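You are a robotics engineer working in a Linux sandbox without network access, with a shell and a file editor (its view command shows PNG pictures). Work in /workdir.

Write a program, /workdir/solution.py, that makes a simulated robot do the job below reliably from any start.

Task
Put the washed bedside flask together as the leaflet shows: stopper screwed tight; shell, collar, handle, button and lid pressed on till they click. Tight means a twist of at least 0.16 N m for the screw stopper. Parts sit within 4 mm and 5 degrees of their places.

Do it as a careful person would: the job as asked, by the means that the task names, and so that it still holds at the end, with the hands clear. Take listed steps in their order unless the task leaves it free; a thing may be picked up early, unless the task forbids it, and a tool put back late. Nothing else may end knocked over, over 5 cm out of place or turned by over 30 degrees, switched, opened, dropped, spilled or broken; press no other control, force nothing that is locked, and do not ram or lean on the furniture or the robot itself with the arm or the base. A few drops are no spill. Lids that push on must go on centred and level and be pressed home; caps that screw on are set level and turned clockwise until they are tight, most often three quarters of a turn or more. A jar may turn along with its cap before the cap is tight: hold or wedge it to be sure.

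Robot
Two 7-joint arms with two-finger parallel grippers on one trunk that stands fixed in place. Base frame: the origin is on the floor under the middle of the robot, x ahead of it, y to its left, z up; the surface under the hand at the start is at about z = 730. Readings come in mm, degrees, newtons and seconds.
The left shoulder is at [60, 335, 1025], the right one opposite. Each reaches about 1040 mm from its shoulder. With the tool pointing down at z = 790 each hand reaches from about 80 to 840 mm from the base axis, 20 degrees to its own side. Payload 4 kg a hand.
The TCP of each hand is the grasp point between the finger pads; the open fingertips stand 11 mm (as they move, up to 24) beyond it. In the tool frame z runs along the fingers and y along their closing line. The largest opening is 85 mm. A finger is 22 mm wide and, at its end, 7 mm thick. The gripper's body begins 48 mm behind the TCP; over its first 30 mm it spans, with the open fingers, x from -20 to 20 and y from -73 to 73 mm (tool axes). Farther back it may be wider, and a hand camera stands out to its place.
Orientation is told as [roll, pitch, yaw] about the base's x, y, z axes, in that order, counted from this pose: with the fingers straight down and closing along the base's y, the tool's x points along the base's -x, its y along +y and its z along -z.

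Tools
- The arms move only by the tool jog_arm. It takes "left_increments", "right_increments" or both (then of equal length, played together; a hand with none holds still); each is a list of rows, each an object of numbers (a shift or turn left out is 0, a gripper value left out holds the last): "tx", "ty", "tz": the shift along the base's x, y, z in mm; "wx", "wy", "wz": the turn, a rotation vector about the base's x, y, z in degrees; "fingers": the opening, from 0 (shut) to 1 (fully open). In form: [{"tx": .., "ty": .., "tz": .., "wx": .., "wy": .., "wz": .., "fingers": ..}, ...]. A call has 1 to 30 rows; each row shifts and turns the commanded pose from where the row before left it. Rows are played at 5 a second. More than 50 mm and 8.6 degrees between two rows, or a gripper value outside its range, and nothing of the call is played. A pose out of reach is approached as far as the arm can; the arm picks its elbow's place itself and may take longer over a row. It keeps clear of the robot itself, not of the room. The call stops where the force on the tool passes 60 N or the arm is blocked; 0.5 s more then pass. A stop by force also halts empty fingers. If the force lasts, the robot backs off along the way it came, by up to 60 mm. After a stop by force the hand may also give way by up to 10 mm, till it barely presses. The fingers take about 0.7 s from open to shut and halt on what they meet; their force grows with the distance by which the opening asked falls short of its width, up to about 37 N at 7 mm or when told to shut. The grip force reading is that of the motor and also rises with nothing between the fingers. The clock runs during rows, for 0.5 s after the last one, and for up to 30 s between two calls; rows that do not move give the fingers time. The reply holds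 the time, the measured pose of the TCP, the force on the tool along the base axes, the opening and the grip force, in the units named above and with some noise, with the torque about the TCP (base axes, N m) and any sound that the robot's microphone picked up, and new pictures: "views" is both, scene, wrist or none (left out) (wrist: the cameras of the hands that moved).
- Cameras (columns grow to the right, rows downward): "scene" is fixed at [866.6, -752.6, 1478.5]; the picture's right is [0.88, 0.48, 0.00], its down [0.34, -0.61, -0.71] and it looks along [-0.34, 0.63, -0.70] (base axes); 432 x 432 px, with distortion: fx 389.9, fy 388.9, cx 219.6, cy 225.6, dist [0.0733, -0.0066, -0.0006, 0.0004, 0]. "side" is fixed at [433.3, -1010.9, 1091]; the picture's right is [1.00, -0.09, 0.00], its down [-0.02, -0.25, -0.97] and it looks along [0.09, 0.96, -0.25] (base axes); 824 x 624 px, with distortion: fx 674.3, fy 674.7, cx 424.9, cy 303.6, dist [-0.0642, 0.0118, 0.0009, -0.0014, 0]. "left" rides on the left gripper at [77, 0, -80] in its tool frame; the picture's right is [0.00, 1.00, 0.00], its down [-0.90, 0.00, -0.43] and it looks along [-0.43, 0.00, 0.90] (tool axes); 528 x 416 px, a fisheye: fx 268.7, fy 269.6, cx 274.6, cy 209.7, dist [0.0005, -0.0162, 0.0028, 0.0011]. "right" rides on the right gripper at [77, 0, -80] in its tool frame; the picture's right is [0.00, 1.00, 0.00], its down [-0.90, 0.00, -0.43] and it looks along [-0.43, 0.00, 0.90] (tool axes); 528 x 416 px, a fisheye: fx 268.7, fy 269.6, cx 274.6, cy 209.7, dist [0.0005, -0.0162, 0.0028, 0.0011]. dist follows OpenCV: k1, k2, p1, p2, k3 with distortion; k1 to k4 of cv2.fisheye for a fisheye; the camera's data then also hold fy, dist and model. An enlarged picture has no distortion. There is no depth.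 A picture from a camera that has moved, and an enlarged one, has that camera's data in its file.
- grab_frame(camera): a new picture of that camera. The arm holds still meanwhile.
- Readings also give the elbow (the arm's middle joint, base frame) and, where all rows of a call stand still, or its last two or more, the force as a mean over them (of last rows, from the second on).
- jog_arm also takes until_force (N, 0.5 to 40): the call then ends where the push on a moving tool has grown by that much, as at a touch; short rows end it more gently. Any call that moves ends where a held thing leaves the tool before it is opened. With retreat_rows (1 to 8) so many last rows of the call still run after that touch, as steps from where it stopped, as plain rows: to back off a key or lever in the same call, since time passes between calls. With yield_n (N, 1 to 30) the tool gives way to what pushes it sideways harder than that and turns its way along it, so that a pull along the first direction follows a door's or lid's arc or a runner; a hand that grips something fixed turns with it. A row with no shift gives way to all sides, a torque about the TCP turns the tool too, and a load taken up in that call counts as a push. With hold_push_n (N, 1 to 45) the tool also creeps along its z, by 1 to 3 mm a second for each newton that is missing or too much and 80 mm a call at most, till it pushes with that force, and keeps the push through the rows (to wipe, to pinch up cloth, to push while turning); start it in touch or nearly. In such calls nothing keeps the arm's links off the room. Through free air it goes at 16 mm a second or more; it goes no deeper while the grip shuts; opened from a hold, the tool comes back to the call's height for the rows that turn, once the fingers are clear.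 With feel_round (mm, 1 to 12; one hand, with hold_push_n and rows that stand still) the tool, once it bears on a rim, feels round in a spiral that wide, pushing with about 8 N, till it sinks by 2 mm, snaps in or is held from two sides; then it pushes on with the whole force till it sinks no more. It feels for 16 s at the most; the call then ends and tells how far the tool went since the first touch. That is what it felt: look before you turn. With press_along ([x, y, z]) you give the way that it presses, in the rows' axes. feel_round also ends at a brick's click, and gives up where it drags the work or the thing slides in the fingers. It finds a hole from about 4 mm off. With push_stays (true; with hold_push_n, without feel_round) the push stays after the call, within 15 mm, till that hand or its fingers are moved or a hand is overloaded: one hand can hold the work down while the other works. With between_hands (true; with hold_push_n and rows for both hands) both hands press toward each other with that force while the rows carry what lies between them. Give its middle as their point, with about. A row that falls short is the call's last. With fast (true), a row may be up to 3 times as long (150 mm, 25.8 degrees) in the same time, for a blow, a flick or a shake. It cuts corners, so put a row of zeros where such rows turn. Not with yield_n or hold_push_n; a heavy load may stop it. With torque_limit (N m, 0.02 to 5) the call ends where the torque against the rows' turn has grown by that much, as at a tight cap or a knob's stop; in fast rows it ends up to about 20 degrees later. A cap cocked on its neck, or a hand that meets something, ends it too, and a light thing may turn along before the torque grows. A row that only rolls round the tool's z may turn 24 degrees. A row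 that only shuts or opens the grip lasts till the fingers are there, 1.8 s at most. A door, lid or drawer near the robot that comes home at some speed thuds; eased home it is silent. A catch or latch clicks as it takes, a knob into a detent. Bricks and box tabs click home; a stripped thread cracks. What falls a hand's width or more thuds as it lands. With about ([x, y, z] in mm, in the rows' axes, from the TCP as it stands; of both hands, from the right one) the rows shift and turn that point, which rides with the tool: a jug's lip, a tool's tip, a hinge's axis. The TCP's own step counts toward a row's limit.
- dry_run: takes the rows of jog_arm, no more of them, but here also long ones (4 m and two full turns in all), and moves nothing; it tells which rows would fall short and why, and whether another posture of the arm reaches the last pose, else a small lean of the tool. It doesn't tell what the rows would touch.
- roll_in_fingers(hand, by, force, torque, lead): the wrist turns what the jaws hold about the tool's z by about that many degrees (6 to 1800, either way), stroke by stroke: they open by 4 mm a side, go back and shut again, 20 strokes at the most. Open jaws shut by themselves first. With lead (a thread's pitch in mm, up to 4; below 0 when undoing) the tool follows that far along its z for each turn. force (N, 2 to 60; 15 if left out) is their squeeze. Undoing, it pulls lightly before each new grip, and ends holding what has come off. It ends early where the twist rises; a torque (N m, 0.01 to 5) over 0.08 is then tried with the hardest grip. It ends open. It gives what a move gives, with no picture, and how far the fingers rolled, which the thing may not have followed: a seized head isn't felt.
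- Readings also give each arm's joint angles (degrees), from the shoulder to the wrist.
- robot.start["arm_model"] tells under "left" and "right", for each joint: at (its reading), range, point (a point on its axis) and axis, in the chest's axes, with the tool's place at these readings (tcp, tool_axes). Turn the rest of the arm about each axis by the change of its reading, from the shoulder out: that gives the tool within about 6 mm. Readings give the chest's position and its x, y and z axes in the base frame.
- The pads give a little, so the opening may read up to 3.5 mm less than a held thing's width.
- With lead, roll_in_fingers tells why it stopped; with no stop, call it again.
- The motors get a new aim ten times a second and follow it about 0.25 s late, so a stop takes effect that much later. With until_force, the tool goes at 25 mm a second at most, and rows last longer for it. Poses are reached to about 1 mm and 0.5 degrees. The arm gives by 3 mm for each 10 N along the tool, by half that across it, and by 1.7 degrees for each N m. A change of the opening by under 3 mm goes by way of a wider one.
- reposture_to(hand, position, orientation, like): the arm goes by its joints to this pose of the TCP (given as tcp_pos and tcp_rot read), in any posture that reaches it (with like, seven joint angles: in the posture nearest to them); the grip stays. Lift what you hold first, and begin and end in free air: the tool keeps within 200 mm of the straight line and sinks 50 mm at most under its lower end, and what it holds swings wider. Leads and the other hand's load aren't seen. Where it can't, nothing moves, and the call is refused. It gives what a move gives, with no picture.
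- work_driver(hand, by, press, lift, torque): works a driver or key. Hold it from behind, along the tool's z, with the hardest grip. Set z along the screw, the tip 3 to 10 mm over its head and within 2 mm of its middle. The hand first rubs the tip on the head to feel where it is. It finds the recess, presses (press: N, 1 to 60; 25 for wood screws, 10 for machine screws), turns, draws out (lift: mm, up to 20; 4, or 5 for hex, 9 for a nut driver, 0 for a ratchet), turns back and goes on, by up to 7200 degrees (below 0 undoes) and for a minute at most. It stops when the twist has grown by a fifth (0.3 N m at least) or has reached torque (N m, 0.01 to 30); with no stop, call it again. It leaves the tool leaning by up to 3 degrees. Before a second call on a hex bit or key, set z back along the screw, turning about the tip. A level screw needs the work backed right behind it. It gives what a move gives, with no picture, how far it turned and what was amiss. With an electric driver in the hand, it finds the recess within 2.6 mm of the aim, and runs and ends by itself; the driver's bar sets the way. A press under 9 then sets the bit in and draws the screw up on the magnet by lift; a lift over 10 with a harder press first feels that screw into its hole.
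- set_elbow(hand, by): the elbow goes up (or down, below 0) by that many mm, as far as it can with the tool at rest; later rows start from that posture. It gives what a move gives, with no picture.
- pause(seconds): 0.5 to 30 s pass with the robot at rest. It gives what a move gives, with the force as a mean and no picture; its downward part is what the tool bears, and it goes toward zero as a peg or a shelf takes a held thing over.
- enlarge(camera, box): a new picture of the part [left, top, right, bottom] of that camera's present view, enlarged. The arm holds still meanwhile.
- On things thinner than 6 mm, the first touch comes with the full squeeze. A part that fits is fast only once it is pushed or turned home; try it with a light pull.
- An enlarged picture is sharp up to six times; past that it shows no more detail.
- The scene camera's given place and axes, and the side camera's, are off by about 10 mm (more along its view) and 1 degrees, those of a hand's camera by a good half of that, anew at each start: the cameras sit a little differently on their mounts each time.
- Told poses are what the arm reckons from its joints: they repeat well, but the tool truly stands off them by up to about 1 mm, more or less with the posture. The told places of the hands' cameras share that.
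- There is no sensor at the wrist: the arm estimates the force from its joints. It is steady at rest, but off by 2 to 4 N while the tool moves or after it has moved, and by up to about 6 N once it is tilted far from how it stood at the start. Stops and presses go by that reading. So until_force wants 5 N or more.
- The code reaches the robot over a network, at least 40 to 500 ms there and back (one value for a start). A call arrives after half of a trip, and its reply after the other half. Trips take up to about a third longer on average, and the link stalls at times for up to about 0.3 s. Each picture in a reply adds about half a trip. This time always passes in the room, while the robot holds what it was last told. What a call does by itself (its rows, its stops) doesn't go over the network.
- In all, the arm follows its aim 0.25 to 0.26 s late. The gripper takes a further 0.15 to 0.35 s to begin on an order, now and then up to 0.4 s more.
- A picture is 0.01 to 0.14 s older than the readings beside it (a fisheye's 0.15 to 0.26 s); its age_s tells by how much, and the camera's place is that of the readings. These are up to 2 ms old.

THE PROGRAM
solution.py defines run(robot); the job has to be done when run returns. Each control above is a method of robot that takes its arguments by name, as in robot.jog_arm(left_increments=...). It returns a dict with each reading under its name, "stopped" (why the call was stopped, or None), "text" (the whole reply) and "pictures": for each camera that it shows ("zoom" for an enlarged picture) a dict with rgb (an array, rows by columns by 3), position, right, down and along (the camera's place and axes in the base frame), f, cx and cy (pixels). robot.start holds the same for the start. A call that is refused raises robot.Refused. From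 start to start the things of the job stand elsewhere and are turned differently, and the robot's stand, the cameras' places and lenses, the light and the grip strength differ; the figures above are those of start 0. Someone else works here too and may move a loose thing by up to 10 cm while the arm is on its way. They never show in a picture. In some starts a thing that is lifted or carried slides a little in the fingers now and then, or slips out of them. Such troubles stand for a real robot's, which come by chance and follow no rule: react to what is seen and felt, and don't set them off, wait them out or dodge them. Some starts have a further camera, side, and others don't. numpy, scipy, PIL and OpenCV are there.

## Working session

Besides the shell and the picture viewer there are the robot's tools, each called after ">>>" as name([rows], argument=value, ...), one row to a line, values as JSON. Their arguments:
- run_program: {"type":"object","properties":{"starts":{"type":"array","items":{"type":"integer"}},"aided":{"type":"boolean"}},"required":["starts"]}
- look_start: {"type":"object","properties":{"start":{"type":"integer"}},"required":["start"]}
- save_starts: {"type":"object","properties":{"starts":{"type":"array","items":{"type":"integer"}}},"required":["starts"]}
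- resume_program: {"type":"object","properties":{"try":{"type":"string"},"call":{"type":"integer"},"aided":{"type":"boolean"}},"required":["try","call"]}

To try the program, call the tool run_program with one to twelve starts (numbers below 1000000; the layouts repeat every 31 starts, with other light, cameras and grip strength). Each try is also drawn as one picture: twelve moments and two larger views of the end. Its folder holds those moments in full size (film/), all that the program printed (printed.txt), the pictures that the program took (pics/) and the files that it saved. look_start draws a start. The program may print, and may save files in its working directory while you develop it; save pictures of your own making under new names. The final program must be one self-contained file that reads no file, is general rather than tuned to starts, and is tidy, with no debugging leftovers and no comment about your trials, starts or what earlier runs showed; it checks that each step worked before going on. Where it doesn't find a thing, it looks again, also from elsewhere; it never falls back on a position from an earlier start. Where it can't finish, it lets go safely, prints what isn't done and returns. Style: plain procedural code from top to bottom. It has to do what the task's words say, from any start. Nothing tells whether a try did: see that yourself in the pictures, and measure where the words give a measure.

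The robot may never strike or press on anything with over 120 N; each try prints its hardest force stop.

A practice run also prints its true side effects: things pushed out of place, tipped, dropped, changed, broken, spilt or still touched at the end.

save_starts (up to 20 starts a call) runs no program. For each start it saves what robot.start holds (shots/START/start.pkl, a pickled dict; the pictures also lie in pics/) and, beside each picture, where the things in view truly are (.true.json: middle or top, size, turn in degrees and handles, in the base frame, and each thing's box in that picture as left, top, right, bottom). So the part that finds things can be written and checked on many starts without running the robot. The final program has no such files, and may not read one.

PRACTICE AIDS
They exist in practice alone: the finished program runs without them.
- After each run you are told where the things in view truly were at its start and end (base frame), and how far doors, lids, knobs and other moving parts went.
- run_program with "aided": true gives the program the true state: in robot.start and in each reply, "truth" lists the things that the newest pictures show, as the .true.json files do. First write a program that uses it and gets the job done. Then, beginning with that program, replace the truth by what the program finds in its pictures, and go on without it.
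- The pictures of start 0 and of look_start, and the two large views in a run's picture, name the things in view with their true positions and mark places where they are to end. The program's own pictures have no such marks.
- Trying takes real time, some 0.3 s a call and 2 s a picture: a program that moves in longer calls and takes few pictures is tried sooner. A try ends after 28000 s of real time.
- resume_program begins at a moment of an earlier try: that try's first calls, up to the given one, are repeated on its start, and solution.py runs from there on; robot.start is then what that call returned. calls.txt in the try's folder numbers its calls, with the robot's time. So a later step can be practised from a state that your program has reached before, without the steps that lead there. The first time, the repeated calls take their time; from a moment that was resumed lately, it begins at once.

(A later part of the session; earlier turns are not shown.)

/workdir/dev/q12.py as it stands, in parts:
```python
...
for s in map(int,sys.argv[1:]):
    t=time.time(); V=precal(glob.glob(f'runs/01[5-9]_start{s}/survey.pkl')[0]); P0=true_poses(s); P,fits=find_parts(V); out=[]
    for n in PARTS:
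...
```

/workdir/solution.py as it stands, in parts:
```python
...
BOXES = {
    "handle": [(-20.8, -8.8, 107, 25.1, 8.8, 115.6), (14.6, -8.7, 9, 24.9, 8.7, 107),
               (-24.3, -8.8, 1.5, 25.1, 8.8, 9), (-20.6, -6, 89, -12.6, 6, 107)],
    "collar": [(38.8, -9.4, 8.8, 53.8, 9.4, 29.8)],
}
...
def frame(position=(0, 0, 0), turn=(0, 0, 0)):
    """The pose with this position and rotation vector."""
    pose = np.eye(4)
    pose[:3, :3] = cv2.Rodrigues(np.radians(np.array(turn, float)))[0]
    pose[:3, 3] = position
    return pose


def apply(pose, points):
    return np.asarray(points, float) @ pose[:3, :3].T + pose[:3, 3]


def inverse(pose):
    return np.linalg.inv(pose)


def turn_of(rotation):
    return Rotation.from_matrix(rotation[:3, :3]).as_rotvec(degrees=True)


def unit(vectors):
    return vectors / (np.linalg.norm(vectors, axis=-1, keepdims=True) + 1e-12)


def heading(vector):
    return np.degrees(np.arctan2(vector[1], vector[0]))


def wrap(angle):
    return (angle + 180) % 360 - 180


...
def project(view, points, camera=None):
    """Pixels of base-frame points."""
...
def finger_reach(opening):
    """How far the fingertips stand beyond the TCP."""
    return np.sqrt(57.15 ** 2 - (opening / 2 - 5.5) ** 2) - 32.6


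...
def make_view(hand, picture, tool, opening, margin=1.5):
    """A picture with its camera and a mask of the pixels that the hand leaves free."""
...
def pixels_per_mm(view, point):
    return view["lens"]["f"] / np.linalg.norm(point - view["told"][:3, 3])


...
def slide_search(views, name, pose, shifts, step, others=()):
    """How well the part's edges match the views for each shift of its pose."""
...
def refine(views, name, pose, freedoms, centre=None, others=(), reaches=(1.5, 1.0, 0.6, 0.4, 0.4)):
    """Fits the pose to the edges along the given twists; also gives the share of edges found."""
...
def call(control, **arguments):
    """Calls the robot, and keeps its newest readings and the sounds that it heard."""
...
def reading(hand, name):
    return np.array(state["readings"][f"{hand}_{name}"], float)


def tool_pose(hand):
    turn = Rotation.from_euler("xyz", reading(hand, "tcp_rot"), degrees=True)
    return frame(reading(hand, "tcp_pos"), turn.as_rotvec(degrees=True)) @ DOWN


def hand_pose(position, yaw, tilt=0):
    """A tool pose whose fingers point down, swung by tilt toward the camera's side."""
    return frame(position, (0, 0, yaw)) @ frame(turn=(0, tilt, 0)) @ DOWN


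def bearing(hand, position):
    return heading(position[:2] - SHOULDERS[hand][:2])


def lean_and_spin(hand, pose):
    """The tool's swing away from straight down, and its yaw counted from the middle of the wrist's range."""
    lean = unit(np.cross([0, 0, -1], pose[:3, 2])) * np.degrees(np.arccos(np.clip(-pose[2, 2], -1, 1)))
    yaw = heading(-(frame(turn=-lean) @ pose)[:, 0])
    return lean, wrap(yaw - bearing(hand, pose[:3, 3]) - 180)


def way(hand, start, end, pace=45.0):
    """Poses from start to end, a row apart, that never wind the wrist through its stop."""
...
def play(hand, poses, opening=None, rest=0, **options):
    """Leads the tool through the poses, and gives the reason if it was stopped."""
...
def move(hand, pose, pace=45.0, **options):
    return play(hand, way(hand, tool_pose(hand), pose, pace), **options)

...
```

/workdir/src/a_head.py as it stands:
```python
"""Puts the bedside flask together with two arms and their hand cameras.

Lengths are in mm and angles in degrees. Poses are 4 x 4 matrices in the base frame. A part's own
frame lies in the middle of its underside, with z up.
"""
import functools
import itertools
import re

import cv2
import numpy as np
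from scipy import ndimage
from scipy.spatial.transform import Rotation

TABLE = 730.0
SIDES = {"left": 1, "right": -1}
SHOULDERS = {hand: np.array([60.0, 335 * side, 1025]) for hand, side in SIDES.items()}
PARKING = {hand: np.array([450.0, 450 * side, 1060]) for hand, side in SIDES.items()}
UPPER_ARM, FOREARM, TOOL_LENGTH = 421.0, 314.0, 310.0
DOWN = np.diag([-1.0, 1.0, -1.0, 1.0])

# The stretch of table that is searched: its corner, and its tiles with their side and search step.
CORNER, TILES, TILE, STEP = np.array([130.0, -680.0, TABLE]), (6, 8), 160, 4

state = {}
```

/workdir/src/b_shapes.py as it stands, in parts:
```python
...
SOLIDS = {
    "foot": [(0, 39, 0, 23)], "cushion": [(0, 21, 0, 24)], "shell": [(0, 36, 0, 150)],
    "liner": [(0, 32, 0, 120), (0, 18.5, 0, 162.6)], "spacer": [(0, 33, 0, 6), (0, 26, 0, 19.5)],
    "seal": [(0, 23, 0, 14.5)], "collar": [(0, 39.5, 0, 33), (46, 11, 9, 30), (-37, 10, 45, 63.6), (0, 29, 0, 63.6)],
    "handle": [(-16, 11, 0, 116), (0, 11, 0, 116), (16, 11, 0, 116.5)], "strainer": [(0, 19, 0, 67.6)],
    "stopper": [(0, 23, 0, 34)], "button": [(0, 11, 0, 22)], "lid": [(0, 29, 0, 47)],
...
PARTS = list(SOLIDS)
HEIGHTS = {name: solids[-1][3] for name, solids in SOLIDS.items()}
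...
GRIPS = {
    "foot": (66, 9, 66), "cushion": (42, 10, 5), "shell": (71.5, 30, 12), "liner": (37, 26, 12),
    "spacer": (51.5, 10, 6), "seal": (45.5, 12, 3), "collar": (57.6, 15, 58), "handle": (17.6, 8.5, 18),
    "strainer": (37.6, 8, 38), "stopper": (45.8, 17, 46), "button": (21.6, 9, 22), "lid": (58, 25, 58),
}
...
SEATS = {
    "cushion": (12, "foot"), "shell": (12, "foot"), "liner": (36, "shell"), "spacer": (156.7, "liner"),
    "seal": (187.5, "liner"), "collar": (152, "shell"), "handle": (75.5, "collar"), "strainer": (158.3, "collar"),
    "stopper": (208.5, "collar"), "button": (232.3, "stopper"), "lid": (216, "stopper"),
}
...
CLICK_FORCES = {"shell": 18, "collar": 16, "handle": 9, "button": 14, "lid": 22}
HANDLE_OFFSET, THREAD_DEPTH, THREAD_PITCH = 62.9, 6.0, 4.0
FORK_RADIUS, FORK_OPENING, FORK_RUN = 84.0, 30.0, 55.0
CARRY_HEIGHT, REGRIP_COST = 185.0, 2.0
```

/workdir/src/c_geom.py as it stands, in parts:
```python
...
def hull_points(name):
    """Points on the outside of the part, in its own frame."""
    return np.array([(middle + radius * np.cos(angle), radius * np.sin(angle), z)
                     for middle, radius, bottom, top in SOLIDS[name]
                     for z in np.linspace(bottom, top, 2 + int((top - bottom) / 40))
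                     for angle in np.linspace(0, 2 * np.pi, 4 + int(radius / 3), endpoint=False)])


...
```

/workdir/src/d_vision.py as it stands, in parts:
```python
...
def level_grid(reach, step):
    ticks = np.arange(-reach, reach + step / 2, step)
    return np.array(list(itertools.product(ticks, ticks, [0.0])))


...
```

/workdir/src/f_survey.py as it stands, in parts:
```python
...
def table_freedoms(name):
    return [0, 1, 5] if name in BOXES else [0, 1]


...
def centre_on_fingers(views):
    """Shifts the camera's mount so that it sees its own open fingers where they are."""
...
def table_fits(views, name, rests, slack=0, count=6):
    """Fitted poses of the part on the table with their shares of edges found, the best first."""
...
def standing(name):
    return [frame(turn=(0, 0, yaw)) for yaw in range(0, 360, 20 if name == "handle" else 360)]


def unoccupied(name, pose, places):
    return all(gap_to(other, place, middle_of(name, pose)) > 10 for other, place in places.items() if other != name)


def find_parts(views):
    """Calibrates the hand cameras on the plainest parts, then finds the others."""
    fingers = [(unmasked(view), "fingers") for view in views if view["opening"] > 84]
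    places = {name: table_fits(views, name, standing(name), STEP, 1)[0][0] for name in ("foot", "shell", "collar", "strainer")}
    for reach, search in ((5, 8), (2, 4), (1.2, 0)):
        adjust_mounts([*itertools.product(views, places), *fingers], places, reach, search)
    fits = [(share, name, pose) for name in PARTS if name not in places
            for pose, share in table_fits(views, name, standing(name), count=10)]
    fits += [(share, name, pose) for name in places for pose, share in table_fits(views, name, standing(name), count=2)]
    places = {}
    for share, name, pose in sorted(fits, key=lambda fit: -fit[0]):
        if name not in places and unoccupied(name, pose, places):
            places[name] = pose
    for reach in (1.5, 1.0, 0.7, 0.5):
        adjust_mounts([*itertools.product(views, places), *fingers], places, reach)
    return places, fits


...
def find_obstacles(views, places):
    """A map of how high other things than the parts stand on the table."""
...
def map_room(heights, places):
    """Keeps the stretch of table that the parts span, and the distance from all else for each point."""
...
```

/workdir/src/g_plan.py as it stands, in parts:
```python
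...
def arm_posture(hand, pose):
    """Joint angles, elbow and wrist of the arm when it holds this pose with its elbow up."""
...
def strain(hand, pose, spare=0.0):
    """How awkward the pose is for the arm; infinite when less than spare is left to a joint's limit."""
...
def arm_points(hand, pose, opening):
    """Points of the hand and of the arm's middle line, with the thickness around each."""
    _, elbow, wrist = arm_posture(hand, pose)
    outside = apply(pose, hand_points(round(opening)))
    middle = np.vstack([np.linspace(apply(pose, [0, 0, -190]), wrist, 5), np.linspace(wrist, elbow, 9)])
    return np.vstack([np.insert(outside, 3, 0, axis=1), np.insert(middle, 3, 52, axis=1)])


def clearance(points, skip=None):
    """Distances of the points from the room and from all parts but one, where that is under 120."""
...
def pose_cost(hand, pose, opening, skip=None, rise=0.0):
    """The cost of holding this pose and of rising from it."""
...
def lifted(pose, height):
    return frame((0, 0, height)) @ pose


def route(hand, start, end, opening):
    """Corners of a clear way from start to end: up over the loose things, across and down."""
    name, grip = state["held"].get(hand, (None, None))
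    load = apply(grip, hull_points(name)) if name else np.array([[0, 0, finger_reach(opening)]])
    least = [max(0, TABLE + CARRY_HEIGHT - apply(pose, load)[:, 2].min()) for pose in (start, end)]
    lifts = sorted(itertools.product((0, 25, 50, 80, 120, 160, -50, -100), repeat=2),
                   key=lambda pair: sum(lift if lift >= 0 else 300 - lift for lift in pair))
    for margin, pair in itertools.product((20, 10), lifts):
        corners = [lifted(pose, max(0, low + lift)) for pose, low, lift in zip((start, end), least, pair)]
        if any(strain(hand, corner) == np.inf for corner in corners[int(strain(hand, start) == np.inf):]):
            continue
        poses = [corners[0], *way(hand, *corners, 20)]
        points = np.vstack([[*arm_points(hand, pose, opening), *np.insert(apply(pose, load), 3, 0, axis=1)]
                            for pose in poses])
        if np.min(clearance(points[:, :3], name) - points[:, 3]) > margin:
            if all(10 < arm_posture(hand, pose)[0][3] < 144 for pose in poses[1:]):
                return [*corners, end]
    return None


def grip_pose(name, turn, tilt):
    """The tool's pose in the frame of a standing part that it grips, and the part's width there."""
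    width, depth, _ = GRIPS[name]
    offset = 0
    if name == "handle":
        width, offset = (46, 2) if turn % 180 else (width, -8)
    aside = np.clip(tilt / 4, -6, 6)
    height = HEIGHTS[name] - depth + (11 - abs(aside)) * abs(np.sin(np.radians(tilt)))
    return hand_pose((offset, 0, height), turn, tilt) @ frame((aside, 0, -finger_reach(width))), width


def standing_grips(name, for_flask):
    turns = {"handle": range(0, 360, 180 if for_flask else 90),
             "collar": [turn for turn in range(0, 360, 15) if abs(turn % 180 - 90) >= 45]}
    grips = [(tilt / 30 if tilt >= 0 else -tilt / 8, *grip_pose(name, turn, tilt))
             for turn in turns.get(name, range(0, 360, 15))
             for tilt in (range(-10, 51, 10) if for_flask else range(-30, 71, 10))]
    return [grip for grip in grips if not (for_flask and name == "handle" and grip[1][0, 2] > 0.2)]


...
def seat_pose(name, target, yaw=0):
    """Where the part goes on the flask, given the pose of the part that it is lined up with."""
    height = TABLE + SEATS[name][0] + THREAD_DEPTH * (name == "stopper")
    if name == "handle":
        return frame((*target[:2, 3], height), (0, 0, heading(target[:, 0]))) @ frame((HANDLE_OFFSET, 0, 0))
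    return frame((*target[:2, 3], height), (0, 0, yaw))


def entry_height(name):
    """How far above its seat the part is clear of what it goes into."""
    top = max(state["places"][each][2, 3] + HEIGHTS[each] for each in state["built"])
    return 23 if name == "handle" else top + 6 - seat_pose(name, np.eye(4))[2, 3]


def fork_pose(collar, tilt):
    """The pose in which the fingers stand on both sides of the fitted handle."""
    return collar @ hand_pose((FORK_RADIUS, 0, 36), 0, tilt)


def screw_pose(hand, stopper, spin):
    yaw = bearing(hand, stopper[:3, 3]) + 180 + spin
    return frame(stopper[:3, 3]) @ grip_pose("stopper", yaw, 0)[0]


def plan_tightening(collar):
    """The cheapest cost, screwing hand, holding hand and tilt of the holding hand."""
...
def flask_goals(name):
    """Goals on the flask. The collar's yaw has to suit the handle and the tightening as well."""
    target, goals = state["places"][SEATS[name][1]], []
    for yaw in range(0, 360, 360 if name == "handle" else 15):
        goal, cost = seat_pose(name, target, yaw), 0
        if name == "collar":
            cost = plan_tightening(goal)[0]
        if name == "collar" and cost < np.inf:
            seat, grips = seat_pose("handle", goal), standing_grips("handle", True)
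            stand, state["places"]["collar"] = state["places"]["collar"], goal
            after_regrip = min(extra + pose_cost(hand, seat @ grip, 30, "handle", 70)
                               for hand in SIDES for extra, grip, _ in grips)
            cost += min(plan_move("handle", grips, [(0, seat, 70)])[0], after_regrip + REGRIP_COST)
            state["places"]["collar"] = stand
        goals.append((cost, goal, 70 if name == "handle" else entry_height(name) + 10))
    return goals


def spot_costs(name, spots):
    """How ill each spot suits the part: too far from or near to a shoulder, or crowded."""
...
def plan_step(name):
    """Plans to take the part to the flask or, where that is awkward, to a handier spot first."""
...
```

```bash
cd /workdir && python - <<'E'
p='src/g_plan.py'; s=open(p).read()
s=s.replace('''    turns = {"handle": range(0, 360, 180 if for_flask else 90),''','''    turns = {"handle": range(0, 360, 360 if for_flask else 90),''')
s=s.replace('''    grips = [(tilt / 30 if tilt >= 0 else -tilt / 8, *grip_pose(name, turn, tilt))
             for turn in turns.get(name, range(0, 360, 15))
             for tilt in (range(-10, 51, 10) if for_flask else range(-30, 71, 10))]
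    return [grip for grip in grips if not (for_flask and name == "handle" and grip[1][0, 2] > 0.2)]
''','''    return [(tilt / 30 if tilt >= 0 else -tilt / 8, *grip_pose(name, turn, tilt))
            for turn in turns.get(name, range(0, 360, 15))
            for tilt in (range(-10, 51, 10) if for_flask else range(-30, 71, 10))]
''')
s=s.replace('pose_cost(hand, seat @ grip, 30, "handle", 70)','pose_cost(hand, lifted(seat @ grip, 20), 30, "handle", 70)')
a=s.index('def route('); b=s.index('def grip_pose')
s=s[:a]+'''def load_points(hand, opening):
    """Points on what the hand holds, or else its fingertips' middle, in the tool's frame."""
    name, in_hand = state["held"].get(hand, (None, None))
    return apply(in_hand, hull_points(name)) if name else np.array([[0, 0, finger_reach(opening)]])


def room_for(hand, poses, opening):
    """The least distance of the arm and its load from anything, over these poses."""
    load = load_points(hand, opening)
    points = np.vstack([np.vstack([arm_points(hand, pose, opening), np.insert(apply(pose, load), 3, 0, axis=1)])
                        for pose in poses])
    return np.min(clearance(points[:, :3], state["held"].get(hand, [None])[0]) - points[:, 3])


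def route(hand, start, end, opening):
    """Corners of a clear way from start to end: up over the loose things, across and down."""
    load = load_points(hand, opening)
    least = [max(0, TABLE + CARRY_HEIGHT - apply(pose, load)[:, 2].min()) for pose in (start, end)]
    lifts = sorted(itertools.product((0, 25, 50, 80, 120, 160, -50, -100), repeat=2),
                   key=lambda pair: sum(lift if lift >= 0 else 300 - lift for lift in pair))
    for margin, pair in itertools.product((20, 10), lifts):
        corners = [lifted(pose, max(0, low + lift)) for pose, low, lift in zip((start, end), least, pair)]
        if any(strain(hand, corner) == np.inf for corner in corners[int(strain(hand, start) == np.inf):]):
            continue
        poses = way(hand, *corners, 20)
        if room_for(hand, [corners[0], *poses], opening) > margin:
            if all(10 < arm_posture(hand, pose)[0][3] < 144 for pose in poses):
                return [*corners, end]
    return None


'''+s[b:]
open(p,'w').write(s)

p='src/f_survey.py'; s=open(p).read()
s=s.replace("    return places, fits\n","    return places\n")
open(p,'w').write(s)

p='src/a_head.py'; s=open(p).read()
s=s.replace('''
state = {}''','''# Where the left hand looks over the table from: x, y, z, spin and tilt. The right hand mirrors it.
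OUTLOOKS = [(460, 60, 1120, -145, 0), (600, 140, 1090, -95, 20), (480, -30, 1110, -35, 15),
            (620, 120, 1090, 25, 20), (560, 330, 1110, 90, 0)]

state = {}''')
open(p,'w').write(s)
E
sed -i 's/P,fits=find_parts(V)/P=find_parts(V)/' dev/q12.py; cat dev/q12.py
cat > src/h_travel.py <<'E'


# ---------------------------------------------------------------- travelling

def go_exactly(hand, pose, pace=20.0):
    """Moves the tool straight to the pose and takes out what error is left."""
    for _ in range(3):
        error = inverse(tool_pose(hand)) @ pose
        if np.linalg.norm(error[:3, 3]) < 0.3 and np.linalg.norm(turn_of(error)) < 0.2:
            return
        stopped = move(hand, pose, pace, rest=2)
        if stopped:
            raise RuntimeError(stopped)
    if np.linalg.norm((tool_pose(hand) - pose)[:3, 3]) > 2:
        raise RuntimeError("the arm does not reach its aim")


def raise_elbow(hand):
    sag = arm_posture(hand, tool_pose(hand))[1][2] - reading(hand, "elbow")[2]
    if sag > 8:
        call("set_elbow", hand=hand, by=float(sag))


def travel(hand, pose, opening=None):
    """Takes the tool to the pose along a clear way."""
    start, poses = tool_pose(hand), []
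    corners = route(hand, start, pose, opening or float(reading(hand, "opening")))
    if corners is None:
        raise RuntimeError("there is no clear way")
    for a, b in zip([start, *corners], corners):
        if not np.allclose(a, b):
            poses += [*way(hand, a, b), b]
    stopped = play(hand, poses, opening, rest=2)
    if stopped:
        raise RuntimeError(stopped)
    raise_elbow(hand)
    if np.linalg.norm((tool_pose(hand) - pose)[:3, 3]) > 8:
        go_exactly(hand, pose)


def park(hand):
    if np.linalg.norm(tool_pose(hand)[:3, 3] - PARKING[hand]) > 20:
        spin = np.clip(lean_and_spin(hand, tool_pose(hand))[1], -130, 130)
        travel(hand, hand_pose(PARKING[hand], bearing(hand, PARKING[hand]) + 180 + spin))


def work_with(hand):
    park("left" if hand == "right" else "right")
    state["working"] = hand


def advance(hand, pose, pace, force):
    """Moves the tool gently to the pose; tells whether it got there without touching anything."""
    for _ in range(6):
        before = tool_pose(hand)
        if not move(hand, pose, pace, until_force=force):
            return True
        if state["sounds"] or np.linalg.norm((tool_pose(hand) - before)[:3, 3]) < 0.5 + pace / 2:
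            break
    return False


def set_fingers(hand, opening):
    play(hand, [], min(opening, 85), rest=3)


# ---------------------------------------------------------------- looking

def view_from(hand, picture):
    return make_view(hand, picture, tool_pose(hand), float(reading(hand, "opening")))


def wide_view(hand):
    return view_from(hand, call("grab_frame", camera=hand)["pictures"][hand])


def close_view(hand, name, pose, margin):
    """An enlarged picture of the part and of a margin around it."""
    first = state["first view"][hand]
    view = {**first, "told": tool_pose(hand) @ inverse(first["tool"]) @ first["told"]}
    pixels, size = project(view, apply(pose, hull_points(name))), np.array(view["free"].shape[::-1])
    half = np.ptp(pixels, axis=0).max() / 2 + margin * pixels_per_mm(view, apply(pose, [0, 0, HEIGHTS[name]]))
    half = np.clip(half, 45, size.min() / 2)
    middle = np.clip((pixels.min(0) + pixels.max(0)) / 2, half, size - half)
    box = [int(edge) for edge in (*(middle - half), *(middle + half))]
    return view_from(hand, call("enlarge", camera=hand, box=box)["pictures"]["zoom"])


def screens(hand, name, pose):
    """The parts that may hide some of this one from the hand's camera."""
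    places = dict(state["places"])
    if hand in state["held"]:
        places[state["held"][hand][0]] = tool_pose(hand) @ state["held"][hand][1]
    return [(other, place) for other, place in places.items()
            if other != name and np.linalg.norm((place - pose)[:2, 3]) < 160]


def sight(hand, name, pose, reach, swing=0):
    """Measures the part within reach and swing of the pose in a close picture; None if it isn't there."""
    views, others = [close_view(hand, name, pose, reach + 4)], screens(hand, name, pose)
    yaws = range(-swing, swing + 1, 3) if name in BOXES else [0]
    found = [slide_search(views, name, pose @ frame(turn=(0, 0, yaw)), level_grid(reach, 2), 2, others) for yaw in yaws]
    pose = max(found, key=lambda each: each[1])[0]
    pose = slide_search(views, name, pose, level_grid(2, 0.5), 0.7, others)[0]
    pose, share = refine(views, name, pose, np.eye(6)[table_freedoms(name)], others=others)
    return pose if share > 0.35 else None


def look_over_table():
    """Pictures of the whole table, from both hands."""
    views = []
    for hand, side in SIDES.items():
        work_with(hand)
        for x, y, z, spin, tilt in OUTLOOKS[::1 if reading(hand, "joint angles")[6] > 0 else -1]:
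            position = np.array([x, side * y, z])
            travel(hand, hand_pose(position, bearing(hand, position) + 180 + side * spin, tilt), 85)
            views.append(wide_view(hand))
    return views


def look_around(point):
    """Pictures of the table around the point, from the nearer hand."""
    hand, views = min(SIDES, key=lambda each: abs(np.linalg.norm((point - SHOULDERS[each])[:2]) - 500)), []
    work_with(hand)
    for spin in (-70, 0, 70)[::1 if lean_and_spin(hand, tool_pose(hand))[1] < 0 else -1]:
        for lean in (10, 25, 40, 55, -10):
            pose = hand_pose(point, bearing(hand, point) + 180, lean) @ frame((0, 0, -270), (0, 0, -spin))
            if strain(hand, pose, 3) < np.inf and room_for(hand, [pose], 85) > 25:
                travel(hand, pose, 1)
                views.append(wide_view(hand))
                break
    return views


def survey():
    """Calibrates the hand cameras and maps the parts and all else on the table."""
    views = [view_from(hand, state["robot"].start["pictures"][hand]) for hand in SIDES]
    state["first view"] = dict(zip(SIDES, views))
    for hand, side in SIDES.items():
        play(hand, [tool_pose(hand) @ frame(turn=(0, 0, -20 * side * np.sign(reading(hand, "joint angles")[6])))])
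    views += look_over_table()
    for hand in SIDES:
        centre_on_fingers([view for view in views if view["hand"] == hand and view["opening"] > 84])
    views = [make_view(view["hand"], view["lens"], view["tool"], view["opening"]) for view in views]
    state["places"] = find_parts(views)
    map_room(find_obstacles(views, state["places"]), state["places"])


def search(name):
    """Looks for a part that is not where it was: first around there, then all over the table."""
    last = state["places"].pop(name, None)
    for nearby in (True, False)[int(last is None):]:
        views = look_around(np.array([*last[:2, 3], TABLE])) if nearby else look_over_table()
        for pose, share in table_fits(views, name, standing(name), count=10) if views else []:
            ruled_out = any(np.linalg.norm((pose - each)[:2, 3]) < 8 for each in state["missed"].get(name, [])[-3:])
            if share > 0.3 and unoccupied(name, pose, state["places"]) and not ruled_out:
                state["places"][name] = pose
                return
    raise RuntimeError(f"the {name} is nowhere to be seen")
E
cat > src/i_job.py <<'E'


# ---------------------------------------------------------------- handling the parts

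def take(hand, name, grip, width):
    """Looks at the part from close by, grips it and measures how it sits in the fingers."""
    planned, depth, squeeze = state["places"][name], *GRIPS[name][1:]
    travel(hand, lifted(planned @ grip, depth + 25), min(85, width + 16))
    place = sight(hand, name, planned, 14, 180)
    if place is None:
        state["missed"].setdefault(name, []).append(planned)
        search(name)
        raise RuntimeError("it stood elsewhere")
    state["places"][name] = place
    if np.linalg.norm(turn_of(place @ inverse(planned))) > 12:
        raise RuntimeError("it stood turned")
    go_exactly(hand, lifted(place @ grip, depth + 8))
    if not advance(hand, place @ grip, 5, 10):
        raise RuntimeError("the fingers met something on the way down")
    set_fingers(hand, width - squeeze)
    gripped = sight(hand, name, place, 4, 6) if abs(reading(hand, "opening") - width) < 5 else None
    if gripped is None:
        raise RuntimeError("the fingers did not get it")
    state["held"][hand] = (name, inverse(tool_pose(hand)) @ gripped)


def check_grip(hand):
    """Measures anew how the part sits in the fingers, in case it has slid."""
    name, in_hand = state["held"][hand]
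    tool = tool_pose(hand)
    pose = tool @ in_hand
    views, others = [close_view(hand, name, pose, 8)], screens(hand, name, pose)
    freedoms = [[*tool[:3, 0], 0, 0, 0], [*tool[:3, 2], 0, 0, 0], [0, 0, 0, *tool[:3, 1]]]
    fits = [refine(views, name, pose, freedoms, tool[:3, 3], others)]
    if fits[0][1] < 0.6:
        shifts = level_grid(12, 1.5)[:, [0, 2, 1]] @ tool[:3, :3].T
        found = [slide_search(views, name, tool @ frame(turn=(0, swing, 0)) @ in_hand, shifts, 1.5, others)
                 for swing in range(-24, 25, 3)]
        fits += [refine(views, name, each, freedoms, tool[:3, 3], others)
                 for each, _ in sorted(found, key=lambda each: -each[1])[:3]]
    slid, share = max(fits, key=lambda fit: fit[1])
    if share < 0.3:
        raise RuntimeError("it does not show in the fingers")
    if np.linalg.norm((slid - pose)[:3, 3]) > 2 or np.linalg.norm(turn_of(slid @ inverse(pose))) > 2:
        state["held"][hand] = (name, inverse(tool) @ slid)


def held_pose(hand):
    return tool_pose(hand) @ state["held"][hand][1]


def holding_at(hand, pose):
    """The tool's pose that puts the held part at this pose."""
    return pose @ inverse(state["held"][hand][1])


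def let_go(hand, pose):
    """Opens the fingers on a part that stands at this pose, and lifts them clear of it."""
    name = state["held"].pop(hand)[0]
    state["places"][name] = pose
    set_fingers(hand, reading(hand, "opening") + 12)
    move(hand, lifted(tool_pose(hand), GRIPS[name][1] + 25), 15, rest=2)


def set_down(hand, goal):
    """Stands the held part on the table."""
    name = state["held"][hand][0]
    travel(hand, lifted(holding_at(hand, goal), 25))
    check_grip(hand)
    go_exactly(hand, lifted(holding_at(hand, goal), 6))
    advance(hand, lifted(holding_at(hand, goal), -1.5), 1.5, 7)
    let_go(hand, goal)
    state["shifted"].add(name)


def shift_flask(name, pose):
    """Takes over a new measure of one fitted part for all of them."""
    change = pose @ inverse(state["places"][name])
    for each in state["built"]:
        state["places"][each] = change @ state["places"][each]


def find_flask(hand, name):
    """Measures where this fitted part, and with it the flask, now stands."""
    pose = sight(hand, name, state["places"][name], 20, 30)
    if pose is None:
        raise RuntimeError("the flask is not where it stood")
    shift_flask(name, pose)


def viewpoint(hand, name, goal):
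    """A pose beside the goal from which the camera sees the flask past the held part."""
    target = SEATS[name][1]
    top = apply(state["places"][target], [0, 0, HEIGHTS[target]])
    for rise, share in itertools.product((20, 50, 90, 140), (1, 0.7, 0.4)):
        pose = lifted(holding_at(hand, goal), entry_height(name) + rise)
        ahead, eye = unit(pose[:3, 0] * [1, 1, 0]), apply(pose, [77, 0, -80])
        rays = apply(pose, load_points(hand, 0)) - eye
        shadow = np.max((eye + rays * (top[2] - eye[2]) / rays[:, 2:] - top) @ ahead)
        back = 75 if name == "handle" else np.clip(shadow + 0.8 * SOLIDS[target][-1][1], 25, 110)
        pose = frame(-share * back * ahead) @ pose
        if strain(hand, pose, 1) < np.inf and room_for(hand, [pose], float(reading(hand, "opening"))) > 10:
            return pose
    raise RuntimeError("there is no room to look at the flask")


def press_home(hand, name, idle):
    """Presses in small steps till the part clicks, then eases off."""
    steps = 0
    while "snap" not in state["sounds"] and steps < 22 and reading(hand, "contact_force")[2] - idle < CLICK_FORCES[name]:
        play(hand, [lifted(tool_pose(hand), -0.7)])
        steps += 1
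    play(hand, [lifted(tool_pose(hand), np.clip((reading(hand, "contact_force")[2] - idle) / 2.5, 0, 0.7 * steps))])
    return "snap" in state["sounds"]


def insert(hand, name, yaw):
    """Lines the held part up with the flask and lets it down; tells whether it came home."""
    target = SEATS[name][1]
    travel(hand, viewpoint(hand, name, seat_pose(name, state["places"][target], yaw)))
    check_grip(hand)
    find_flask(hand, target)
    outlook, seat = tool_pose(hand), holding_at(hand, seat_pose(name, state["places"][target], yaw))
    above = lifted(seat, max(outlook[2, 3] - seat[2, 3], entry_height(name) + 10))
    move(hand, above, 20)
    go_exactly(hand, lifted(seat, entry_height(name)))
    idle, state["sounds"] = reading(hand, "contact_force")[2], []
    if advance(hand, lifted(seat, 6), 3.5, 7):
        advance(hand, lifted(seat, 2 if name == "handle" else -5), 1, 6)
    if name in CLICK_FORCES:
        home = tool_pose(hand)[2, 3] - seat[2, 3] < 12 and press_home(hand, name, idle)
    else:
        home = abs(tool_pose(hand)[2, 3] - seat[2, 3]) < 3
    if not home:
        move(hand, above, 10)
        move(hand, outlook, 20)
    return home


def fit(name):
    """Takes the part to the flask, or to a handier spot on the table."""
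    if name not in state["places"]:
        search(name)
    cost, hand, grip, width, goal = plan_step(name)
    if name == "foot" and spot_costs(name, state["places"][name][None, :3, 3])[0][0] < cost + 0.7:
        return state["built"].append(name)
    if cost == np.inf:
        raise RuntimeError("neither hand can get at it")
    work_with(hand)
    take(hand, name, grip, width)
    if goal[2, 3] < TABLE + 5:
        return set_down(hand, goal)
    yaw = heading(goal[:, 0])
    if not any(insert(hand, name, yaw) for _ in range(3)):
        raise RuntimeError("it does not go home")
    let_go(hand, seat_pose(name, state["places"][SEATS[name][1]], yaw))
    state["built"].append(name)
    sight(hand, name, state["places"][name], 4)


def screw(hand, angle, **options):
    """Turns the tool clockwise about its axis, following the thread unless it pushes."""
    count, pitch = int(abs(angle) / 20) + 1, 0 if options else THREAD_PITCH
    poses = [tool_pose(hand) @ frame((0, 0, pitch * turn / 360), (0, 0, turn)) for turn in np.linspace(0, angle, count + 1)[1:]]
    stopped = play(hand, poses, **options)
    if stopped:
        raise RuntimeError(stopped)
    state["turned"] += angle


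def fork_push(hand):
    call("pause", seconds=0.6)
    return reading(hand, "contact_force") @ -state["places"]["collar"][:3, 1]


def tighten():
    """Screws the stopper in while the other hand stops the handle and feels the twist."""
    cost, turner, holder, tilt = plan_tightening(state["places"]["collar"])
    if cost == np.inf:
        raise RuntimeError("no hand can hold the handle")
    work_with(turner)
    travel(turner, lifted(screw_pose(turner, state["places"]["stopper"], 150), 42), 62)
    find_flask(turner, "collar")
    fork = fork_pose(state["places"]["collar"], tilt)
    travel(holder, fork @ frame((0, 0, -FORK_RUN)), FORK_OPENING + 20)
    if not advance(holder, fork, 5, 10):
        raise RuntimeError("the holding hand met something")
    set_fingers(holder, FORK_OPENING)
    idle, twists = np.mean([fork_push(holder) for _ in range(3)]), [0, 0]
    for _ in range(4):
        sunk = min(THREAD_DEPTH, state["turned"] * THREAD_PITCH / 360)
        go_exactly(turner, lifted(screw_pose(turner, state["places"]["stopper"], 150), -sunk))
        set_fingers(turner, 0)
        if state["turned"] == 0:
            screw(turner, 300, hold_push_n=8)
            play(turner, [lifted(tool_pose(turner), 4)])
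        while lean_and_spin(turner, tool_pose(turner))[1] > -140 and np.mean(twists[-2:]) < 0.26:
            screw(turner, 15 if twists[-1] < 0.1 else 3)
            twists.append((fork_push(holder) - idle) * FORK_RADIUS / 1000)
        if twists[-1] > 0.1:
            screw(turner, -6)
        set_fingers(turner, 58)
        if np.mean(twists[-2:]) > 0.2:
            break
        back = 150 - lean_and_spin(turner, tool_pose(turner))[1]
        play(turner, [tool_pose(turner) @ frame(turn=(0, 0, -turn)) for turn in np.linspace(0, back, 15)[1:]])
    set_fingers(holder, FORK_OPENING + 30)
    move(holder, fork @ frame((0, 0, -FORK_RUN)), 15)
    move(turner, lifted(tool_pose(turner), 42), 15)
    park(holder)
    if np.mean(twists[-2:]) < 0.2:
        raise RuntimeError("the stopper does not come tight")
    state["places"]["stopper"][2, 3] = TABLE + SEATS["stopper"][0]
    state["tight"] = True
    find_flask(turner, "collar")


def run(robot):
    state.update({"robot": robot, "readings": robot.start, "sounds": [], "mount": {hand: np.eye(4) for hand in SIDES},
                  "room": np.full((1, 1, 1), 1000.0), "places": {}, "held": {}, "built": [], "shifted": set(),
                  "missed": {}, "turned": 0, "tight": False})
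    survey()
    assemble()


def assemble():
    for name in PARTS:
        for _ in range(8):
            if name not in state["built"]:
                fit(name)
            elif name == "stopper" and not state["tight"]:
                tighten()
    for hand in SIDES:
        park(hand)
E
cat > dev/tail.py <<'E'


# ======== dev tail
import pickle, traceback, os
np.set_printoptions(precision=1,suppress=True,linewidth=200)
DEV={'n':0,'views':[],'truth':{},'log':open('dev.txt','w')}
def dlog(*a): print(f"[{DEV['n']} {state['readings'].get('t',0):.0f}s]",*a,file=DEV['log'],flush=True)
def _wrap(name):
    def deco(f):
        old=globals()[name]; globals()[name]=lambda *a,**k:f(old,*a,**k)
    return deco
@_wrap('call')
def _(old,control,**k):
    r=old(control,**k); DEV['n']+=1
    if r.get('truth'): DEV['truth']={t['name'].split()[-1]:t for t in r['truth']}
    ex=[l for l in r['text'].split('\n') if l and not l.startswith(('left_','right_','chest','t:'))]
    h='left' if 'left_increments' in k else 'right' if 'right_increments' in k else k.get('hand')
    if h: dlog('   ',control[:3],h[0],len(k.get(h+'_increments',[])),{a:b for a,b in k.items() if 'incre' not in a and a!='hand'} or '',r[h+'_tcp_pos'],r[h+'_tcp_rot'],'F',r[h+'_contact_force'],'Tz',r[h+'_ft_torque'][2],'op',r[h+'_opening'],r[h+'_grip_force'],'J',np.round(r[h+'_joint angles']).astype(int),*ex)
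    return r
def _true(n):
    t=DEV['truth'].get(n)
    return t and (np.array(t['centre']),t['yaw'],t.get('tilt'),t.get('foot_top_z'))
def _err(n,p):
    t=_true(n)
    if not t or p is None: return ''
    return f"err {apply(p,[3.5*(n=='collar'),0,HEIGHTS[n]/2])-t[0]} dyaw {wrap(heading(p[:,0])-t[1])*(n in BOXES):.1f} tilt {t[2]} z {t[3]}"
@_wrap('refine')
def _(old,*a,**k):
    r=old(*a,**k); DEV['last']=r; return r
@_wrap('close_view')
def _(old,hand,name,pose,margin):
    v=old(hand,name,pose,margin)
    DEV['views'].append(dict(n=DEV['n'],hand=hand,name=name,pose=pose,tool=v['tool'],opening=v['opening'],lens={k:x for k,x in v['lens'].items() if k!='rgb'},truth=DEV['truth'],mount=dict(state['mount']),held=dict(state['held']),places=dict(state['places']),by=[f.name for f in traceback.extract_stack() if f.name not in('_','<lambda>')][-3:]))
    return v
@_wrap('wide_view')
def _(old,hand):
    v=old(hand)
    DEV['views'].append(dict(n=DEV['n'],hand=hand,name=None,tool=v['tool'],opening=v['opening'],lens={k:x for k,x in v['lens'].items() if k!='rgb'},truth=DEV['truth'],mount=dict(state['mount']),held=dict(state['held']),places=dict(state['places'])))
    return v
@_wrap('sight')
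def _(old,hand,name,pose,*a,**k):
    r=old(hand,name,pose,*a,**k); p,s=DEV['last']
    dlog('SIGHT',name,'ok' if r is not None else 'MISS',f'{s:.2f}',p[:3,3],'moved',(p-pose)[:3,3],_err(name,p)); return r
@_wrap('check_grip')
def _(old,hand):
    n,g=state['held'][hand]
    try: return old(hand)
    finally:
        p,s=DEV['last']; d=inverse(tool_pose(hand))@p
        dlog('GRIP',n,f'{s:.2f}','d',(d-g)[:3,3],turn_of(d@inverse(g))[1].round(1),'ADOPTED' if state['held'][hand][1] is not g else '',_err(n,held_pose(hand)))
@_wrap('plan_step')
def _(old,name):
    r=old(name); dlog('PLAN',name,round(r[0],1),r[1],*([] if r[1] is None else ['tilt',np.degrees(np.arcsin(r[2][2,0])).round(),'goal',r[4][:3,3],heading(r[4][:,0]).round()])); return r
@_wrap('fork_push')
def _(old,h):
    r=old(h); dlog('FORK',round(r,1),round(state['turned']),[_true(n) for n in('stopper','foot')]); return r
def _checkpoint(tag):
    dlog('=====',tag)
    s={k:v for k,v in state.items() if k not in('robot','readings','room','first view')}
    pickle.dump(s,open(f"state{DEV['n']}.pkl",'wb'))
    if not os.path.exists('room.pkl'): pickle.dump({'room':state['room'].clip(-4,250).astype('i2'),'first view':{h:{**v,'fields':{}} for h,v in state['first view'].items()}},open('room.pkl','wb'))
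@_wrap('fit')
def _(old,name): _checkpoint(name); return old(name)
@_wrap('tighten')
def _(old): _checkpoint('tighten'); return old()
@_wrap('survey')
def _(old):
    if state['robot'].start['t']>1:
        state.update(pickle.loads(zlib.decompress(base64.b64decode(RESUME)))); DEV['n']=RESUME_N; return
    old(); dlog('MOUNT',[(m[:3,3],turn_of(m)) for m in state['mount'].values()])
    for n,p in state['places'].items(): dlog('FOUND',n,p[:2,3],heading(p[:,0]).round())
@_wrap('run')
def _(old,robot):
    try: old(robot)
    except Exception as e: dlog(traceback.format_exc()); print('CRASH',repr(e)[:200],state['built'][-1:])
    finally: pickle.dump(DEV['views'],open('views.pkl','wb')); dlog('END')
E
cat > mk.sh <<'E'
#!/bin/sh
# sh mk.sh            -> dev build;  sh mk.sh final -> final build;  sh mk.sh runs/NNN_startS CALL -> resume build
cd /workdir
cat src/*.py > solution.py
[ "$1" = final ] && exit 0
cat dev/tail.py >> solution.py
[ -n "$2" ] && python - "$1" "$2" >> solution.py <<'P'
import sys,pickle,zlib,base64
s=pickle.load(open(f'{sys.argv[1]}/state{sys.argv[2]}.pkl','rb')); s.update(pickle.load(open(f'{sys.argv[1]}/room.pkl','rb')))
print('import zlib,base64\nRESUME_N=',sys.argv[2],'\nRESUME=',base64.b64encode(zlib.compress(pickle.dumps(s),9)))
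P
python -m py_compile solution.py
E
sh mk.sh; wc solution.py
python - <<'E'
exec(open('/workdir/dev/lib.py').read())
for h,s in SIDES.items():
    for x,y,z,spin,tilt in OUTLOOKS:
        p=np.array([x,y*s,z]); P=hand_pose(p,bearing(h,p)+180+s*spin,tilt); print(h,strain(h,P),arm_posture(h,P)[0])
E
```

```text
exec(open('/workdir/dev/lib.py').read())
for s in map(int,sys.argv[1:]):
    t=time.time(); V=precal(glob.glob(f'runs/01[5-9]_start{s}/survey.pkl')[0]); P0=true_poses(s); P=find_parts(V); out=[]
    for n in PARTS:
        e=np.linalg.norm(P[n][:3,3]-P0[n][:3,3]); ye=wrap(heading(P[n][:,0])-heading(P0[n][:,0])) if n in BOXES else 0
        good=max([f[0] for f in fits if f[1]==n and np.linalg.norm(f[2][:3,3]-P0[n][:3,3])<10]+[0]); bad=max([f[0] for f in fits if f[1]==n and unoccupied('button' if 0 else n,f[2],P0) and np.linalg.norm(f[2][:3,3]-P0[n][:3,3])>10]+[0])
        out.append(f"{n[:3]} {good*100:.0f}/{bad*100:.0f}"+(f' !{e:.0f},{ye:.0f}' if e>3 or abs(ye)>3 else ''))
    print(s,round(time.time()-t),' '.join(out),np.array([P[n][:2,3]-P0[n][:2,3] for n in P]).std(0),flush=True)
    pickle.dump((state['mount'],P),open(f'dev/cal{s}.pkl','wb'))
 1356  8254 66115 solution.py
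left 0.5833333333333338 [ 34.51  24.13   0.    62.08   0.    93.8  145.  ]
left 0.0006798994016222082 [  9.59  42.04   0.    39.98 -19.77 102.69 101.68]
left 0.0 [35.63 25.14  0.   64.25 -9.82 79.22 41.23]
left 0.0 [ 26.09  27.18   0.    66.15  10.55  69.51 -32.29]
left 0.0 [  0.57  26.3    0.    60.49   0.    93.21 -90.  ]
right 0.5833333333333334 [ 34.51  24.13   0.    62.08  -0.    93.8  145.  ]
right 0.0006798994016222082 [  9.59  42.04   0.    39.98 -19.77 102.69 101.68]
right 0.0 [35.63 25.14  0.   64.25 -9.82 79.22 41.23]
right 0.0 [ 26.09  27.18   0.    66.15  10.55  69.51 -32.29]
right 0.0 [  0.57  26.3    0.    60.49  -0.    93.21 -90.  ]
```

>>> run_program(starts=[29,0,5], aided=true)

```text
start 29: the program ran to its end; ended at 627 s after 362 calls; force stops 0; side effects: none; picture: runs/016_start29/film.png
truly, at the start (base frame, mm): flask foot middle [384.0, 3.0, 741.0], turned -153.0 degrees; rubber cushion middle [427.0, 254.0, 742.0], turned 176.0 degrees; glass liner middle [387.0, -184.0, 811.0], turned -94.0 degrees; cork spacer middle [457.0, 170.0, 740.0], turned 158.0 degrees; neck seal middle [547.0, 198.0, 737.0], turned 103.0 degrees; tea strainer middle [352.0, -90.0, 764.0], turned 87.0 degrees; steel shell middle [557.0, 107.0, 805.0], turned -81.0 degrees; spout collar middle [571.0, -255.0, 762.0], turned 96.0 degrees; flask handle middle [503.0, -68.0, 788.0], turned -90.0 degrees; screw stopper middle [626.0, -154.0, 747.0], turned -100.0 degrees; pour button middle [376.0, 196.0, 741.0], turned 91.0 degrees; steel lid middle [327.0, -335.0, 753.0], turned 50.0 degrees; shampoo bottle middle [490.0, -455.0, 794.0], turned -85.0 degrees; leaflet middle [786.0, -46.0, 863.0], turned -92.0 degrees; shower gel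 bottle middle [360.0, -450.0, 794.0], turned -87.0 degrees; drip dish middle [585.0, -515.0, 739.0], turned -88.0 degrees
truly, at the end (base frame, mm): flask foot middle [386.0, 2.0, 741.0], turned -154.0 degrees; rubber cushion middle [385.0, 2.0, 754.0], turned 145.0 degrees; glass liner middle [386.0, 3.0, 847.0], turned -80.0 degrees; cork spacer middle [386.0, 3.0, 897.0], turned 157.0 degrees; neck seal middle [386.0, 2.0, 925.0], turned 77.0 degrees; tea strainer middle [386.0, 3.0, 922.0], turned 107.0 degrees; steel shell middle [386.0, 2.0, 817.0], turned -94.0 degrees; spout collar middle [383.0, 4.0, 914.0], turned 153.0 degrees; flask handle middle [330.0, 31.0, 865.0], turned 153.0 degrees; screw stopper middle [386.0, 2.0, 955.0], turned 123.0 degrees; pour button middle [386.0, 2.0, 973.0], turned 75.0 degrees; steel lid middle [386.0, 2.0, 970.0], turned 126.0 degrees; shampoo bottle middle [490.0, -455.0, 794.0], turned -85.0 degrees; shower gel bottle middle [360.0, -450.0, 794.0], turned -87.0 degrees; conditioner bottle middle [365.0, -540.0, 794.0], turned -96.0 degrees; drip dish middle [585.0, -515.0, 739.0], turned -88.0 degrees

start 0: the program ran to its end; ended at 141 s after 70 calls; force stops 0; side effects: vac shell is still touched; picture: runs/016_start0/film.png
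truly, at the start (base frame, mm): flask foot middle [603.0, 11.0, 741.0], turned -55.0 degrees; rubber cushion middle [767.0, -94.0, 742.0], turned -24.0 degrees; glass liner middle [582.0, 141.0, 811.0], turned -177.0 degrees; cork spacer middle [412.0, -63.0, 740.0], turned 27.0 degrees; neck seal middle [345.0, 14.0, 737.0], turned -108.0 degrees; tea strainer middle [684.0, -331.0, 764.0], turned 74.0 degrees; steel shell middle [451.0, 81.0, 805.0], turned -143.0 degrees; spout collar middle [629.0, -159.0, 762.0], turned -119.0 degrees; flask handle middle [771.0, -329.0, 788.0], turned 112.0 degrees; screw stopper middle [371.0, -139.0, 747.0], turned 52.0 degrees; pour button middle [797.0, -410.0, 741.0], turned -94.0 degrees; steel lid middle [842.0, -189.0, 753.0], turned -145.0 degrees; leaflet middle [883.0, 106.0, 863.0], turned -53.0 degrees
truly, at the end (base frame, mm): flask foot middle [528.0, -43.0, 741.0], turned -56.0 degrees; rubber cushion middle [528.0, -44.0, 754.0], turned -39.0 degrees; glass liner middle [582.0, 141.0, 811.0], turned -177.0 degrees; cork spacer middle [412.0, -63.0, 740.0], turned 27.0 degrees; neck seal middle [345.0, 14.0, 737.0], turned -108.0 degrees; tea strainer middle [684.0, -331.0, 764.0], turned 74.0 degrees; steel shell middle [451.0, 81.0, 805.0], turned -143.0 degrees; spout collar middle [629.0, -159.0, 762.0], turned -119.0 degrees; flask handle middle [771.0, -329.0, 788.0], turned 112.0 degrees; screw stopper middle [371.0, -139.0, 747.0], turned 52.0 degrees; pour button middle [797.0, -410.0, 741.0], turned -94.0 degrees; steel lid middle [842.0, -189.0, 753.0], turned -145.0 degrees; door lever middle [609.0, 625.0, 1021.0], turned to -0.0 degrees (shut 0.0, open 40.0); door middle [404.0, 829.0,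 999.0], turned to 0.0 degrees (shut 0.0, open 100.0); leaflet middle [883.0, 106.0, 863.0], turned -53.0 degrees; room light switch rocker middle [838.0, 343.0, 1243.0], turned to 7.0 degrees (shut -7.0, open 7.0)
truly, parts that move: room light switch rocker turns from -7 (shut) to 7 (open) degrees: 7 at the start, 7 to 7 on the way, 7 at the end; door lever turns from 0 (shut) to 40 (open) degrees: -0 at the start, -0 to -0 on the way, -0 at the end; door turns from 0 (shut) to 100 (open) degrees: 0 at the start, 0 to 0 on the way, 0 at the end
CRASH RuntimeError('the fingers did not get it') ['cushion']

start 5: the program ran to its end; ended at 206 s after 86 calls; force stops 0; side effects: none; picture: runs/016_start5/film.png
truly, at the start (base frame, mm): flask foot middle [615.0, 46.0, 741.0], turned 125.0 degrees; rubber cushion middle [809.0, -183.0, 742.0], turned 116.0 degrees; glass liner middle [823.0, -26.0, 811.0], turned 93.0 degrees; cork spacer middle [694.0, -20.0, 740.0], turned 134.0 degrees; neck seal middle [461.0, -52.0, 737.0], turned -130.0 degrees; tea strainer middle [716.0, -158.0, 764.0], turned 92.0 degrees; steel shell middle [586.0, 170.0, 805.0], turned 28.0 degrees; spout collar middle [732.0, 98.0, 762.0], turned 46.0 degrees; flask handle middle [591.0, -125.0, 788.0], turned -66.0 degrees; screw stopper middle [664.0, -232.0, 747.0], turned -12.0 degrees; pour button middle [652.0, -87.0, 741.0], turned -50.0 degrees; steel lid middle [805.0, -302.0, 753.0], turned 59.0 degrees; leaflet middle [893.0, 182.0, 863.0], turned -42.0 degrees
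truly, at the end (base frame, mm): flask foot middle [524.0, 30.0, 741.0], turned 110.0 degrees; rubber cushion middle [524.0, 31.0, 754.0], turned 115.0 degrees; glass liner middle [823.0, -26.0, 811.0], turned 93.0 degrees; cork spacer middle [694.0, -20.0, 740.0], turned 134.0 degrees; neck seal middle [461.0, -52.0, 737.0], turned -130.0 degrees; tea strainer middle [716.0, -158.0, 764.0], turned 92.0 degrees; steel shell middle [524.0, 30.0, 817.0], turned 13.0 degrees; spout collar middle [732.0, 98.0, 762.0], turned 46.0 degrees; flask handle middle [591.0, -125.0, 788.0], turned -66.0 degrees; screw stopper middle [664.0, -232.0, 747.0], turned -12.0 degrees; pour button middle [652.0, -87.0, 741.0], turned -50.0 degrees; steel lid middle [805.0, -302.0, 753.0], turned 59.0 degrees; leaflet middle [893.0, 182.0, 863.0], turned -42.0 degrees
truly, parts that move: room light switch rocker turns from -7 (shut) to 7 (open) degrees: 7 at the start, 7 to 7 on the way, 7 at the end; door lever turns from 0 (shut) to 40 (open) degrees: -0 at the start, -0 to -0 on the way, -0 at the end
CRASH RuntimeError('neither hand can get at it') ['shell']
```

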